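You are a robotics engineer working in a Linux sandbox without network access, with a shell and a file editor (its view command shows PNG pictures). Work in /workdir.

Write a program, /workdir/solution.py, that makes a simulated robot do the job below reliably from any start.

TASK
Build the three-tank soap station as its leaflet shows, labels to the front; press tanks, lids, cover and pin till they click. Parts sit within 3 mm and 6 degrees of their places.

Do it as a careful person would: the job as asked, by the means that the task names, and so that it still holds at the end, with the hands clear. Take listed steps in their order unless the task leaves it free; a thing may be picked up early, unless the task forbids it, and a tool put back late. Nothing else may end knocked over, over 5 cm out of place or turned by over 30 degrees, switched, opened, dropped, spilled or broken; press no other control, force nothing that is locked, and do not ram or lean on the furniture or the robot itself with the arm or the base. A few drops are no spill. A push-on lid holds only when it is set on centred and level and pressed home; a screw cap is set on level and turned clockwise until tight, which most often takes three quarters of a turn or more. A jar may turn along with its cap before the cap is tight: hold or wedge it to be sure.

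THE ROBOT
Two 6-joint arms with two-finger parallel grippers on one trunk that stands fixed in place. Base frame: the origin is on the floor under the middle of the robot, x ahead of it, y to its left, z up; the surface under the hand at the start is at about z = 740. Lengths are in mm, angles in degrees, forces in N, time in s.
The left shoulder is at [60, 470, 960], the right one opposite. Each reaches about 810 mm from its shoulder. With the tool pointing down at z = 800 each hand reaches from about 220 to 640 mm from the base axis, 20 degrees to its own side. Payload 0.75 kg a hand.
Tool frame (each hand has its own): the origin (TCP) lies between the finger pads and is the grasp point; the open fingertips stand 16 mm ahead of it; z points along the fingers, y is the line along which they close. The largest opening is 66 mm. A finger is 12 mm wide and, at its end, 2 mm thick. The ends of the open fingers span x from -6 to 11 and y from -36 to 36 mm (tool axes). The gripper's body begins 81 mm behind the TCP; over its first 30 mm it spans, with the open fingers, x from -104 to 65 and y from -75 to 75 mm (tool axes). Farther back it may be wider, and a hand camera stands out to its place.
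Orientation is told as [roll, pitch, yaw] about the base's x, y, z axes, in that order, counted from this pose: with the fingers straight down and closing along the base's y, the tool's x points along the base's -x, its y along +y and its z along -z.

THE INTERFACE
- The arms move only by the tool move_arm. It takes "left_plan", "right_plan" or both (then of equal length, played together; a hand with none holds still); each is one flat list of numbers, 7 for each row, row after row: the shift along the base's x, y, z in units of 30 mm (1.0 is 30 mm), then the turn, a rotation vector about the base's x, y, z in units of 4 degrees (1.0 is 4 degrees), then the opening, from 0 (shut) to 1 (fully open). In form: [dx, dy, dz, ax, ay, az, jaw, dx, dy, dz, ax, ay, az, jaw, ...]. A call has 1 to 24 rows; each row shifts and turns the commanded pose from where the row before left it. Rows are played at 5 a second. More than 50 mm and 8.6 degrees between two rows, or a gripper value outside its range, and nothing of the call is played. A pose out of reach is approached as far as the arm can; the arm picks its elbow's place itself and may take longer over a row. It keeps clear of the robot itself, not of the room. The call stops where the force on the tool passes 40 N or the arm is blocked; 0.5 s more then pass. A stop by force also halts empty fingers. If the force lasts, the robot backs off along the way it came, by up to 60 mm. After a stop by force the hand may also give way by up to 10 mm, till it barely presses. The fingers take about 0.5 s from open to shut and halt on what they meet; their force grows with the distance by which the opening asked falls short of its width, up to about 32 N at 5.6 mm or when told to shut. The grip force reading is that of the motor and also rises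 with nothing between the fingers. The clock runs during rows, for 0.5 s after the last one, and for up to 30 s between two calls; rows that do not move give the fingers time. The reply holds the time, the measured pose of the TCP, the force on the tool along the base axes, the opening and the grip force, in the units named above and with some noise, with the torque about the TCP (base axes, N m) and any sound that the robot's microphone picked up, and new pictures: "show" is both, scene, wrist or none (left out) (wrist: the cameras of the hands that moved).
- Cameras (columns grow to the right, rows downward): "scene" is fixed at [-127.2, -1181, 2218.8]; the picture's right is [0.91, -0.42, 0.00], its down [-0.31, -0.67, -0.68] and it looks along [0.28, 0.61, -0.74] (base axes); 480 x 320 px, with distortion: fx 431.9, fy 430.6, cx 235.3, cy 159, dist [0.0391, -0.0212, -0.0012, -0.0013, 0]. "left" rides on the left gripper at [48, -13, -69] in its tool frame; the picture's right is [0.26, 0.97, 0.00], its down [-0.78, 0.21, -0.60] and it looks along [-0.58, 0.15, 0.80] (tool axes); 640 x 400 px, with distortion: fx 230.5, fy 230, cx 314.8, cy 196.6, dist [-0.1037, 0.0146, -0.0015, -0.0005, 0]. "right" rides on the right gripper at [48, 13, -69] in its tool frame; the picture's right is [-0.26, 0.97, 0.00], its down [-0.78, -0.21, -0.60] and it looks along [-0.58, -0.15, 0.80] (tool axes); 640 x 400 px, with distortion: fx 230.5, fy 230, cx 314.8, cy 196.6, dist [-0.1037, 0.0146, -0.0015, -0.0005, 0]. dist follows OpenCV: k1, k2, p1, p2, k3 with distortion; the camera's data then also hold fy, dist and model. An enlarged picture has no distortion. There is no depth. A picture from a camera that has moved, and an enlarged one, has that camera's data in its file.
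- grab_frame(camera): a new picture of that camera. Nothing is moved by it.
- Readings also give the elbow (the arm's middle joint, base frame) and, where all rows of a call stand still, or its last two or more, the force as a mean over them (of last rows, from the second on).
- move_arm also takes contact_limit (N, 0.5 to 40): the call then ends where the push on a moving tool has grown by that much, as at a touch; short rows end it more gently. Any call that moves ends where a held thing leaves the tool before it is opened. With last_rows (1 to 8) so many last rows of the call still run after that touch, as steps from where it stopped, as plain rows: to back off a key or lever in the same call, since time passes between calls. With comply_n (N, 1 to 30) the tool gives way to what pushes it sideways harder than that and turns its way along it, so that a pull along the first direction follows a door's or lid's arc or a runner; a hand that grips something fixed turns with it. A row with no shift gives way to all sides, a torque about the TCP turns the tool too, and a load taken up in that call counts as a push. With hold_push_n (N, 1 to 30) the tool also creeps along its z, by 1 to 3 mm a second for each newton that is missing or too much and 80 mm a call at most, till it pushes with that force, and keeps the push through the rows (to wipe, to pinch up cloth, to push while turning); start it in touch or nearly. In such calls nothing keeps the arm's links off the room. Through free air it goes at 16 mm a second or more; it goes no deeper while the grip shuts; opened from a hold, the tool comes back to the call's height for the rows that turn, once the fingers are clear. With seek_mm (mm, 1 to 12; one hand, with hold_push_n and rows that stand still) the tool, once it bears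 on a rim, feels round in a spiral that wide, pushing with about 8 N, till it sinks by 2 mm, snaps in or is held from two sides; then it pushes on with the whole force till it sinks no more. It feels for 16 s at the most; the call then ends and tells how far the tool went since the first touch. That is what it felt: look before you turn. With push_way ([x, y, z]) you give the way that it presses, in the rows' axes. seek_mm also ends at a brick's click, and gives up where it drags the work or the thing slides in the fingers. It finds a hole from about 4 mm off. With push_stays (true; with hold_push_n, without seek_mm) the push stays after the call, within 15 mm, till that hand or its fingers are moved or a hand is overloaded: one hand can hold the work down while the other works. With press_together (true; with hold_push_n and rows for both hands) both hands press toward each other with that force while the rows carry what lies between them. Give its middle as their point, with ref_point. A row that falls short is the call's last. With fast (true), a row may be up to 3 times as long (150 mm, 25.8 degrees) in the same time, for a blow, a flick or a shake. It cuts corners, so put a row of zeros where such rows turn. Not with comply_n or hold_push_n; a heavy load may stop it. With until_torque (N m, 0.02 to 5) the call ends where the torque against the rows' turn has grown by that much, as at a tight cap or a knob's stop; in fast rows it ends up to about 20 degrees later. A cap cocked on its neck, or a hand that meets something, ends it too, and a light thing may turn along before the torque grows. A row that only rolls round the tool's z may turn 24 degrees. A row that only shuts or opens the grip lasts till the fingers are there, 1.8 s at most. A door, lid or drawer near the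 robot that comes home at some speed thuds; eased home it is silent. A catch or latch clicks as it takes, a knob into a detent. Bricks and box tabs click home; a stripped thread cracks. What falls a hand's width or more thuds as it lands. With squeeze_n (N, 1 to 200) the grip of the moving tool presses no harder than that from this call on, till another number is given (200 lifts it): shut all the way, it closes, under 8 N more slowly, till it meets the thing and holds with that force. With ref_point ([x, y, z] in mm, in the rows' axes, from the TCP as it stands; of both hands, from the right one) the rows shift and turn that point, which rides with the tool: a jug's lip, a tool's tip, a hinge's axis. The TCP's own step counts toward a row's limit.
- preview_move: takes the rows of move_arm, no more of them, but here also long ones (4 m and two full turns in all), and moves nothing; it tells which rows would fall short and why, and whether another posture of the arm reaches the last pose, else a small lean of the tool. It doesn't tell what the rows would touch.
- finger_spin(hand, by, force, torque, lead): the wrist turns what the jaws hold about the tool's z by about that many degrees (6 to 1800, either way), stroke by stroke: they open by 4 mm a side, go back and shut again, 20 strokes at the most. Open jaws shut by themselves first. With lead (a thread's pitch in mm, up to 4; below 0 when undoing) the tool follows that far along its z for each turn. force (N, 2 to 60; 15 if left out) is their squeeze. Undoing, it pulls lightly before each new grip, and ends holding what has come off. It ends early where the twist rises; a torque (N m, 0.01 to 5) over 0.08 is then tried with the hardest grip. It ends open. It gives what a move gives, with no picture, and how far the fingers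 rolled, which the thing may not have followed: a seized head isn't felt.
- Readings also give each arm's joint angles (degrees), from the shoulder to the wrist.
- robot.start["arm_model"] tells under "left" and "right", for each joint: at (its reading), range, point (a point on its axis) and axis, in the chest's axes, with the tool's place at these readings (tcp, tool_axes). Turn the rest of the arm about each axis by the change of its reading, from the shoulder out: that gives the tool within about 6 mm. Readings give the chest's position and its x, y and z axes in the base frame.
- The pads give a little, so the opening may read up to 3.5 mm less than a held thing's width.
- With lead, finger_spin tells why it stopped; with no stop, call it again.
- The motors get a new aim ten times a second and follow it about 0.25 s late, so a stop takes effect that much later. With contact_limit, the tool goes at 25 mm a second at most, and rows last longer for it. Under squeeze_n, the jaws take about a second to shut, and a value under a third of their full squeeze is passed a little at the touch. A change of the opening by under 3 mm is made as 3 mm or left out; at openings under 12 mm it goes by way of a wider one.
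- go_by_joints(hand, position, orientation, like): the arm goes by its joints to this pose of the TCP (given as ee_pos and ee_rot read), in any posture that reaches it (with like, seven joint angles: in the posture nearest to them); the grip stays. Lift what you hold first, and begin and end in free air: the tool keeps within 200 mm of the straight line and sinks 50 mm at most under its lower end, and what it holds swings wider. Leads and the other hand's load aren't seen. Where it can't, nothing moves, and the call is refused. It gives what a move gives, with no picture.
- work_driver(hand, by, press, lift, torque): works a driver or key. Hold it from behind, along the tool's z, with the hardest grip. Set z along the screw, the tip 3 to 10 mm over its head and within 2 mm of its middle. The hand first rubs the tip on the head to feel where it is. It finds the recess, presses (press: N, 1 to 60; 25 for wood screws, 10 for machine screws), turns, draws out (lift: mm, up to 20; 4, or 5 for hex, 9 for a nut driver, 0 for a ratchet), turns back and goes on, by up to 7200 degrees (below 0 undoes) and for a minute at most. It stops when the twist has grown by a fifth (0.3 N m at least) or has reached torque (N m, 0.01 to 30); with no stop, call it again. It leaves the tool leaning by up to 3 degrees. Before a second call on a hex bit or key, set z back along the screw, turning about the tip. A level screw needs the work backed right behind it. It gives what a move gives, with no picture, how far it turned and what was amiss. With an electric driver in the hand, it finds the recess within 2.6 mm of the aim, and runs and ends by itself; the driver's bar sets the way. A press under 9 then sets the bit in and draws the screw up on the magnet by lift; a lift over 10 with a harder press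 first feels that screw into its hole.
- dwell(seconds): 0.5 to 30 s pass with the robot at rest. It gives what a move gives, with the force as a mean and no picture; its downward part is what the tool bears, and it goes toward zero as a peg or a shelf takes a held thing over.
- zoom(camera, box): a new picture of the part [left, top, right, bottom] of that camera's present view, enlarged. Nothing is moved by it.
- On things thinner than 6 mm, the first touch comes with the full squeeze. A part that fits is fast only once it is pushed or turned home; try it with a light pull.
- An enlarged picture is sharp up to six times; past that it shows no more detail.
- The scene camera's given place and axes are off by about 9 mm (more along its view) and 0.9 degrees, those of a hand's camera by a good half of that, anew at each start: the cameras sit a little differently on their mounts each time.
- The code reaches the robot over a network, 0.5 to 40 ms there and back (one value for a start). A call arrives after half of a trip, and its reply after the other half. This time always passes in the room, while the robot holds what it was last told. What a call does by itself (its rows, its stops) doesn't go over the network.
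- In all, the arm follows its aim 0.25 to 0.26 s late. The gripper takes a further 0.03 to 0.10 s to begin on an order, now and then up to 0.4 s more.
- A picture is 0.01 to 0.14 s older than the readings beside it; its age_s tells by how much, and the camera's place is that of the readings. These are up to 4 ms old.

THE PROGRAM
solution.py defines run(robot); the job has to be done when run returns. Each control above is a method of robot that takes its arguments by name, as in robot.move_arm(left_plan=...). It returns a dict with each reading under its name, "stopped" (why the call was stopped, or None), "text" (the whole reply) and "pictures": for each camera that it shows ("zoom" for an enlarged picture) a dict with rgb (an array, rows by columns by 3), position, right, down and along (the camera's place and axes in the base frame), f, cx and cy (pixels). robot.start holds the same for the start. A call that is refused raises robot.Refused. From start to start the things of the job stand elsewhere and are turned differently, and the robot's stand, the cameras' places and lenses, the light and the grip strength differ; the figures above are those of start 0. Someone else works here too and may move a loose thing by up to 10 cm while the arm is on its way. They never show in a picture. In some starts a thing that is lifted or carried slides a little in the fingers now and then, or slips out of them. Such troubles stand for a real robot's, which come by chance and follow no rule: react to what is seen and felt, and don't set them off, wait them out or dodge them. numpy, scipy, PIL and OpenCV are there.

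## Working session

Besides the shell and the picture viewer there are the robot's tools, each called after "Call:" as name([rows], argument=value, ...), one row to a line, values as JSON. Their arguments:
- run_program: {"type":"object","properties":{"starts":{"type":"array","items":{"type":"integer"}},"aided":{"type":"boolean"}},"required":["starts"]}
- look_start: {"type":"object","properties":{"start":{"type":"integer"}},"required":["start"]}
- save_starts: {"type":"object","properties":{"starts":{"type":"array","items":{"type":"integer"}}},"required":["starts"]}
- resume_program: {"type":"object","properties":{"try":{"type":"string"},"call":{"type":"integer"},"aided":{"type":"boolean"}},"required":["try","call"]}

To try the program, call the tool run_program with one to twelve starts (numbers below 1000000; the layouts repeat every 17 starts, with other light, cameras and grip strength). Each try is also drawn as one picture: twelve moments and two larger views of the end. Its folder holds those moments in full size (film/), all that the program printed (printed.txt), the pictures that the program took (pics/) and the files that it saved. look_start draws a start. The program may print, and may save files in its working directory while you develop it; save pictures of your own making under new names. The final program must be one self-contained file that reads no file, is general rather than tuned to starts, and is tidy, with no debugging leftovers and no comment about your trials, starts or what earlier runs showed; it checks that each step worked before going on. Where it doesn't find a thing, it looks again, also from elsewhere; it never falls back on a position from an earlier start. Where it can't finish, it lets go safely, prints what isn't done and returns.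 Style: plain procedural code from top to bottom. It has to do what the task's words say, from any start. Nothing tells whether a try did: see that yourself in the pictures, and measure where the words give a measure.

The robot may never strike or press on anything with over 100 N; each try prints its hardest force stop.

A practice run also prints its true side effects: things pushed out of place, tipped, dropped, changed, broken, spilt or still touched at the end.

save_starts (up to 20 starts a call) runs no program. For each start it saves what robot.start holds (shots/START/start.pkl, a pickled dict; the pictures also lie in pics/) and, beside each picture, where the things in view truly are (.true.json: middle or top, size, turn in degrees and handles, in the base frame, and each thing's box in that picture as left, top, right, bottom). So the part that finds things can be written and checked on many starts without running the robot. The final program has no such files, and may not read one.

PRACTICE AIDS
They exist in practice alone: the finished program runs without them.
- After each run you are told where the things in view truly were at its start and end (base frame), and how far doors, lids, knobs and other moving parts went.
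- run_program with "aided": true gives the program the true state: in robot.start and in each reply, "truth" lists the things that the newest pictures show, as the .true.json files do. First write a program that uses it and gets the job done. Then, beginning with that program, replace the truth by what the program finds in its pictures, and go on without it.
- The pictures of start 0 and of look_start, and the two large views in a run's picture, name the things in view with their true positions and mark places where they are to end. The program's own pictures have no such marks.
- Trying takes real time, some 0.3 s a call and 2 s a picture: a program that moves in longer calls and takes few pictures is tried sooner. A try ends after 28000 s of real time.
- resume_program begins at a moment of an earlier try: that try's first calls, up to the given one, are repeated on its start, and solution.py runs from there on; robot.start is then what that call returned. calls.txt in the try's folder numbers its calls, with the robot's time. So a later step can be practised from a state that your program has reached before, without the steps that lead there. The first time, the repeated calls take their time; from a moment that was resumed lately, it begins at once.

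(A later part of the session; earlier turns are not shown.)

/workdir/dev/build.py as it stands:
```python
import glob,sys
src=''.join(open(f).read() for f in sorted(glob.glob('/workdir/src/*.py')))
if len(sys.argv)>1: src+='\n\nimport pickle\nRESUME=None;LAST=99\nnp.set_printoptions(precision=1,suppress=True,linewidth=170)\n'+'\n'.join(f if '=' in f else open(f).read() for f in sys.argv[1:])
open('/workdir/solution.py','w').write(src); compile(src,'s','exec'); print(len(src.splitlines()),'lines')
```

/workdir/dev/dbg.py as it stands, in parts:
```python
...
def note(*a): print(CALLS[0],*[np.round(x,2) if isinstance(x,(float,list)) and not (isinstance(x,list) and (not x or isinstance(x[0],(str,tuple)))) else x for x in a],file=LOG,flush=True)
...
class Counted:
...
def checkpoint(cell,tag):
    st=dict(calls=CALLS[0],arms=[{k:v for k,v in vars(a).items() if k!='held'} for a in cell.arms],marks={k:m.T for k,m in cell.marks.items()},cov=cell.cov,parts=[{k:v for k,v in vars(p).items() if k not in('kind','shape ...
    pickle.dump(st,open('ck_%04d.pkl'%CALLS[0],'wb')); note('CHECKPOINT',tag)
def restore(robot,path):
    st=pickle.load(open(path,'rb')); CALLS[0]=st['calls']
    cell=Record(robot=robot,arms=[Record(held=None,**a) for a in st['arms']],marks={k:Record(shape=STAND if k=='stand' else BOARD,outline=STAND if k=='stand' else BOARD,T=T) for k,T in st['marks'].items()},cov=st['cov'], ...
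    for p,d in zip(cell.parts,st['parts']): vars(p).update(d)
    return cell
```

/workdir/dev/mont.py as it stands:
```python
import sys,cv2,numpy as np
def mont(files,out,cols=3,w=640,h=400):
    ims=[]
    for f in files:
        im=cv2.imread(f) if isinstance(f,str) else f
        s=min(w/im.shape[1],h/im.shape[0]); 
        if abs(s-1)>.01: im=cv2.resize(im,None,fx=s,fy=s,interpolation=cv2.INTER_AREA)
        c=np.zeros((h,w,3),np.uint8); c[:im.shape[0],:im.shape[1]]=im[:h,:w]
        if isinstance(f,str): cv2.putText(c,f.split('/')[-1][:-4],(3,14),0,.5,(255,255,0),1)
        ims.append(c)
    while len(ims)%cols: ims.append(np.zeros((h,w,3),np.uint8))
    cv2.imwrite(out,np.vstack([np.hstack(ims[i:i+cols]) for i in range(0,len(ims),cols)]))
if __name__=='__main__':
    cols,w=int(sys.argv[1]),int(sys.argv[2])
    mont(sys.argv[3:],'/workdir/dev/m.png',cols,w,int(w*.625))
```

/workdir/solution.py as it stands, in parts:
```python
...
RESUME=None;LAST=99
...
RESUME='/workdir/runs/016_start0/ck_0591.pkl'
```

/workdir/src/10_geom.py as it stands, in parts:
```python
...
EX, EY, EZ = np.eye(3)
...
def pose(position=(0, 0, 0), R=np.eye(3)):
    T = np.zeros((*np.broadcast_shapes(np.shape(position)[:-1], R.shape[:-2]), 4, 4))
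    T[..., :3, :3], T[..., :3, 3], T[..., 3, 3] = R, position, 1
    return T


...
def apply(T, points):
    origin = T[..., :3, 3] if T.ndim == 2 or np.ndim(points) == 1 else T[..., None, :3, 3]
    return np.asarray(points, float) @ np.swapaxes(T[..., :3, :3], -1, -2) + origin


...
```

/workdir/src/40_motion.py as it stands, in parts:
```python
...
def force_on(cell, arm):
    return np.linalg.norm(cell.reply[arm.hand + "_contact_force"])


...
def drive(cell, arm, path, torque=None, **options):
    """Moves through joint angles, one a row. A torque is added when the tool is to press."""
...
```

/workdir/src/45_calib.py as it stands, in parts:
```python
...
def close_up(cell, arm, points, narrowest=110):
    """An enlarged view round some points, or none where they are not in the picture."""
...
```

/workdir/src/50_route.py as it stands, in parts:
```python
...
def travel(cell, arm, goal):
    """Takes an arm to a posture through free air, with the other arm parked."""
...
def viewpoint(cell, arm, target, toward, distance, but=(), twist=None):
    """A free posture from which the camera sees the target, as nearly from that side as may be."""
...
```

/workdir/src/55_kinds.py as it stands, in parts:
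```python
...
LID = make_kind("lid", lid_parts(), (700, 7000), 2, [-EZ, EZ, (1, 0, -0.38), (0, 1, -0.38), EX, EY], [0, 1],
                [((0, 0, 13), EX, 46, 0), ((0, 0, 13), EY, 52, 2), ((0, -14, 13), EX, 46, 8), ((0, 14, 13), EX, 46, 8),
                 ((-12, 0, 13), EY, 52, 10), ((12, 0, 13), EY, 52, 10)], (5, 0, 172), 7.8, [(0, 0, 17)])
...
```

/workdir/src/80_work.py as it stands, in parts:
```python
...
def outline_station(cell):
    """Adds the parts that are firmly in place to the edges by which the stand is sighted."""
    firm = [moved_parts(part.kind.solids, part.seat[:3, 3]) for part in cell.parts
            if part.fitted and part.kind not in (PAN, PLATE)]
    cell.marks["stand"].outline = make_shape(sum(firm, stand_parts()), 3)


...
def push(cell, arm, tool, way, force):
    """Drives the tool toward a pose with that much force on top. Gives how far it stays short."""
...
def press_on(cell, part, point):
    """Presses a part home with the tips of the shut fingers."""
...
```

View /workdir/dev/m.png

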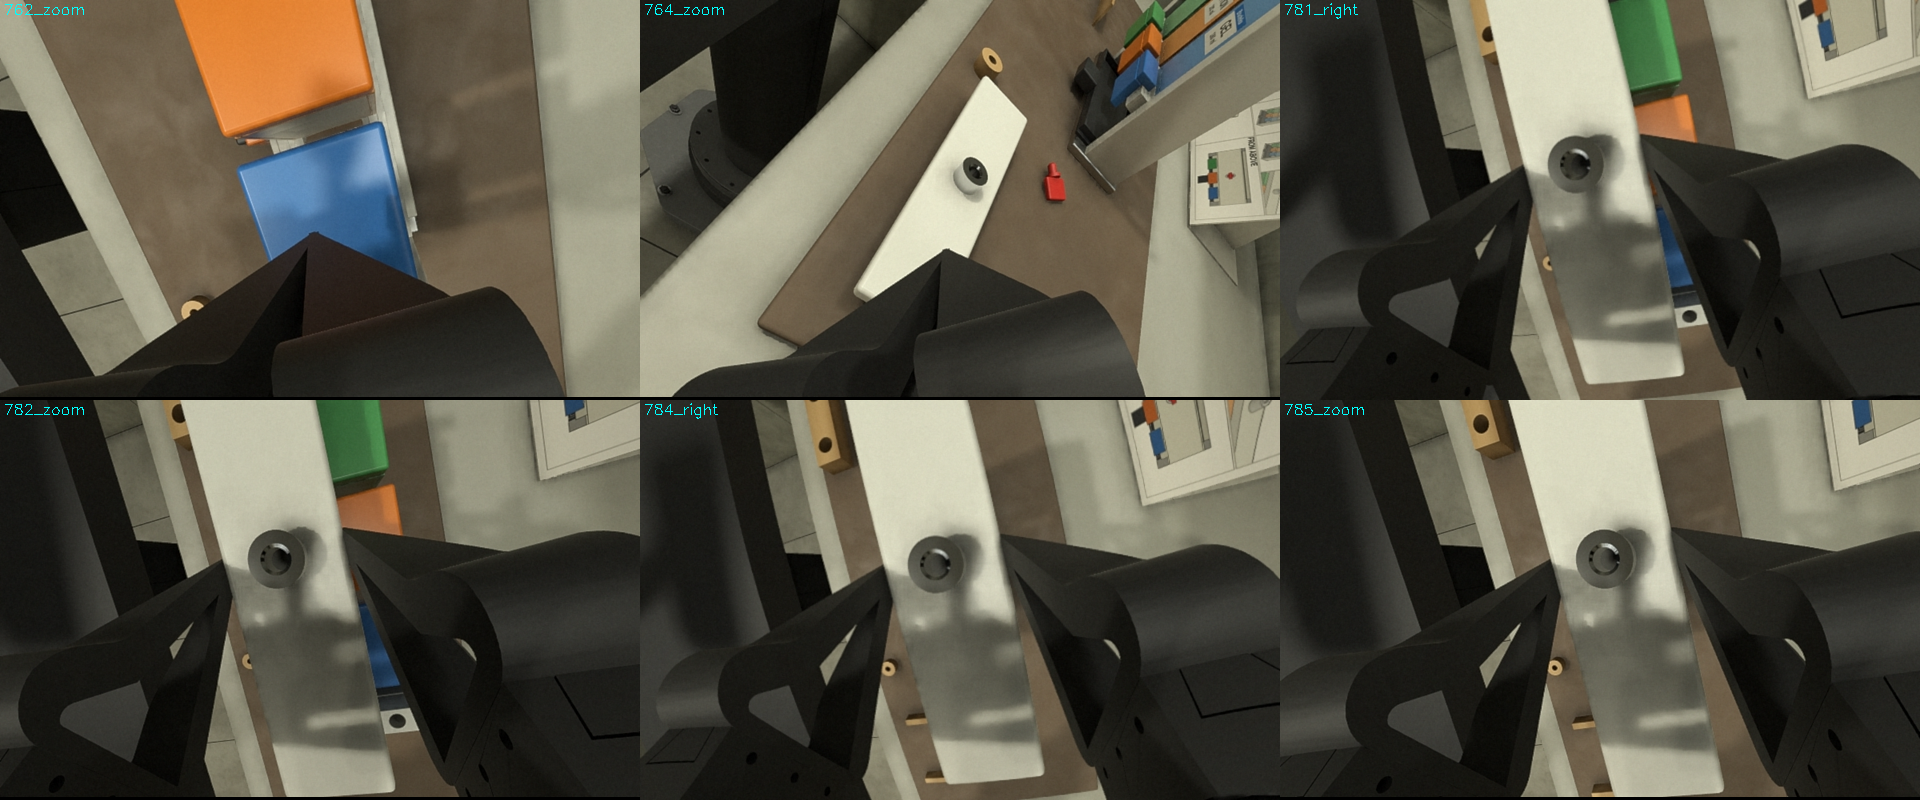

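```bash
cd /workdir && cat > dev/t_x.py <<'E'
def front(cell,arm):
    S=cell.marks['stand'].T; target=apply(S,(0,0,180))
    arm.opening=66.
    travel(cell,arm,viewpoint(cell,arm,target,(-1,-.2,.15),170,[p for p in cell.parts if p.fitted]))
    r=cell.robot.grab_frame(camera=arm.hand)
    note([(t['name'],t['centre'],t['tilt'],t['foot_top_z']) for t in r.get('truth',[]) if 'lid' in t['name'] or 'tank' in t['name']])
    close_up(cell,arm,apply(S,[(-18,-90,170),(-18,90,195)]))
def run(robot):
    robot=Counted(robot); cell=restore(robot,RESUME); arm=cell.arms[1]
    for p in cell.parts:
        if p.fitted: p.T=cell.marks['stand'].T@p.seat@pose((0,0,2*(p.kind is LID)))
    outline_station(cell)
    front(cell,arm)
    global press_home
    def press_home(cell, arm, tool):
        for force in (5, 10, 15, 20, 24, 28, 31):
            push(cell, arm, tool, -EZ, force)
            if force_on(cell, arm) > 34: break
        drive(cell, arm, [arm.joints], np.zeros(6))
        return True
    for k in (10,12): press_on(cell,cell.parts[k],(0,0,17))
    front(cell,arm)
    checkpoint(cell,'end')
E
python3 dev/build.py dev/dbg.py dev/t_x.py "RESUME='/workdir/runs/017_start0/ck_0709.pkl'"
```

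```text
1891 lines
```

Call:
resume_program(try="017_start0", call=709, aided=true)

```text
start 0: the program ran to its end; ended at 1125 s after 42 calls; force stops 0; side effects: none; picture: runs/018_start0/film.png
truly, at the start (base frame, mm): drip pan middle [532.0, 196.0, 758.0], turned -83.0 degrees; pump unit middle [295.0, 305.0, 778.0], turned -90.0 degrees; green push plate middle [383.0, 103.0, 771.0], turned 71.0 degrees; pump unit middle [343.0, 286.0, 776.0], turned -89.0 degrees; orange push plate middle [383.0, 310.0, 772.0], turned -90.0 degrees; pump unit middle [329.0, 155.0, 776.0], turned -94.0 degrees; blue push plate middle [418.0, 220.0, 768.0], turned 157.0 degrees; soap tank middle [530.0, -469.0, 774.0], turned 152.0 degrees; soap lid middle [425.0, -330.0, 758.0], turned -90.0 degrees; lotion tank middle [540.0, -240.0, 799.0], turned -90.0 degrees; lotion lid middle [408.0, -415.0, 758.0], turned 35.0 degrees; gel tank middle [540.0, -330.0, 799.0], turned -90.0 degrees; gel lid middle [340.0, -178.0, 758.0], turned 74.0 degrees; top cover middle [315.0, -330.0, 772.0], turned -90.0 degrees; lock pin middle [399.0, -226.0, 756.0], turned 41.0 degrees; tank stand middle [445.0, -50.0, 850.0], turned -90.0 degrees
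truly, at the end (base frame, mm): drip pan middle [427.0, -50.0, 768.0], turned -90.0 degrees; green push plate middle [413.0, 11.0, 818.0], turned -90.0 degrees; orange push plate middle [414.0, -49.0, 818.0], turned -90.0 degrees; blue push plate middle [414.0, -110.0, 818.0], turned -90.0 degrees; soap tank middle [451.0, 10.0, 881.0], turned -92.0 degrees; soap lid middle [451.0, 10.0, 933.0], turned -92.0 degrees; lotion tank middle [451.0, -50.0, 881.0], turned -90.0 degrees; lotion lid middle [451.0, -50.0, 933.0], turned -90.0 degrees; gel tank middle [451.0, -110.0, 881.0], turned -90.0 degrees; gel lid middle [451.0, -110.0, 933.0], turned 90.0 degrees; top cover middle [315.0, -330.0, 772.0], turned -90.0 degrees; lock pin middle [400.0, -226.0, 756.0], turned 41.0 degrees; tank stand middle [446.0, -50.0, 850.0], turned -90.0 degrees; dispenser board middle [420.0, -50.0, 762.0], turned -90.0 degrees
```

```bash
cd /workdir && grep -v "   drive\| board " runs/018_start0/log.txt | cut -c1-600; python3 dev/mont.py 2 900 runs/018_start0/pics/*zoom.png
```

```text
712 [('soap tank', [450.0, 10.0, 881.0], 0, [832.0, 930.0]), ('soap lid', [450.0, 10.0, 933.0], 0, [924.0, 941.0]), ('lotion tank', [450.0, -50.0, 881.0], 0, [832.0, 930.0]), ('lotion lid', [450.0, -50.0, 933.0], 0, [924.0, 941.0]), ('gel tank', [450.0, -110.0, 881.0], 0, [832.0, 930.0]), ('gel lid', [450.0, -110.0, 933.0], 0, [924.0, 941.0]), ('tank stand', [445.0, -50.0, 850.0], 0, [750.0, 950.0])]
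716 stand right 0.44 350 [-0.5  0.2  0.1  0.1  0.   0.1] [0.6 0.5 0.5 0.1 0.1 0.1]
723 push 1.0 [ 0.   0.  -2.4  0.   0.1  0. ] [1.4 0.3 0.3] 0.0 []
724 push 5 [-0.3 -0.2 -4.3 -0.2  0.1  0.1] [-0.1 -0.5  9.7] 0.0 []
725 push 10 [-0.2 -0.1 -4.3 -0.1  0.2  0.1] [ 0.2  0.  15.8] 0.0 []
726 push 15 [-0.2 -0.  -4.3 -0.2  0.2  0.2] [ 2.4  2.2 20.3] 0.0 []
727 push 20 [-0.2 -0.2 -4.2 -0.1  0.4 -0.2] [-1.5 -1.9 26.2] 0.0 []
728 push 24 [-0.   0.  -4.4 -0.1  0.3 -0.2] [-0.8  1.1 27.2] 0.0 []
729 push 28 [-0.   0.  -4.5 -0.1  0.3 -0.2] [-4.9 -5.7 25.6] 0.0 []
730 push 31 [-0.2 -0.1 -4.3 -0.1  0.4 -0.2] [ 1.4  2.4 37.2] 0.0 []
735 stand right 0.61 226 [-0.7  0.2  0.1 -0.1  0.1  0. ] [0.5 0.5 0.5 0.1 0.1 0.1]
739 push 1.0 [ 0.2 -0.3 -0.1  0.1 -0.2 -0.2] [ 0.8 -0.2  4.6] 0.0 []
740 push 5 [ 0.1 -0.3 -4.  -0.1  0.1 -0.2] [ 2.8  1.2 12.2] 0.0 []
741 push 10 [ 0.  -0.3 -4.  -0.1  0.1 -0.2] [-3.4 -3.7 13. ] 0.0 []
742 push 15 [ 0.  -0.3 -4.  -0.1  0.1 -0.2] [-1.9 -0.7 19.7] 0.0 []
743 push 20 [ 0.  -0.3 -4.1 -0.1  0.1 -0.2] [-1.3 -0.8 25.5] 0.0 []
744 push 24 [-0.1 -0.4 -4.  -0.1  0.2 -0.2] [ 0.6 -1.  36.4] 0.0 []
750 [('soap tank', [451.0, 10.0, 881.0], 0, [832.0, 930.0]), ('soap lid', [451.0, 10.0, 933.0], 0, [924.0, 941.0]), ('lotion tank', [451.0, -50.0, 881.0], 0, [832.0, 930.0]), ('lotion lid', [451.0, -50.0, 933.0], 0, [924.0, 941.0]), ('gel tank', [451.0, -110.0, 881.0], 0, [832.0, 930.0]), ('gel lid', [451.0, -110.0, 933.0], 0, [924.0, 941.0]), ('tank stand', [446.0, -50.0, 850.0], 0, [750.0, 950.0])]
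751 CHECKPOINT end
```

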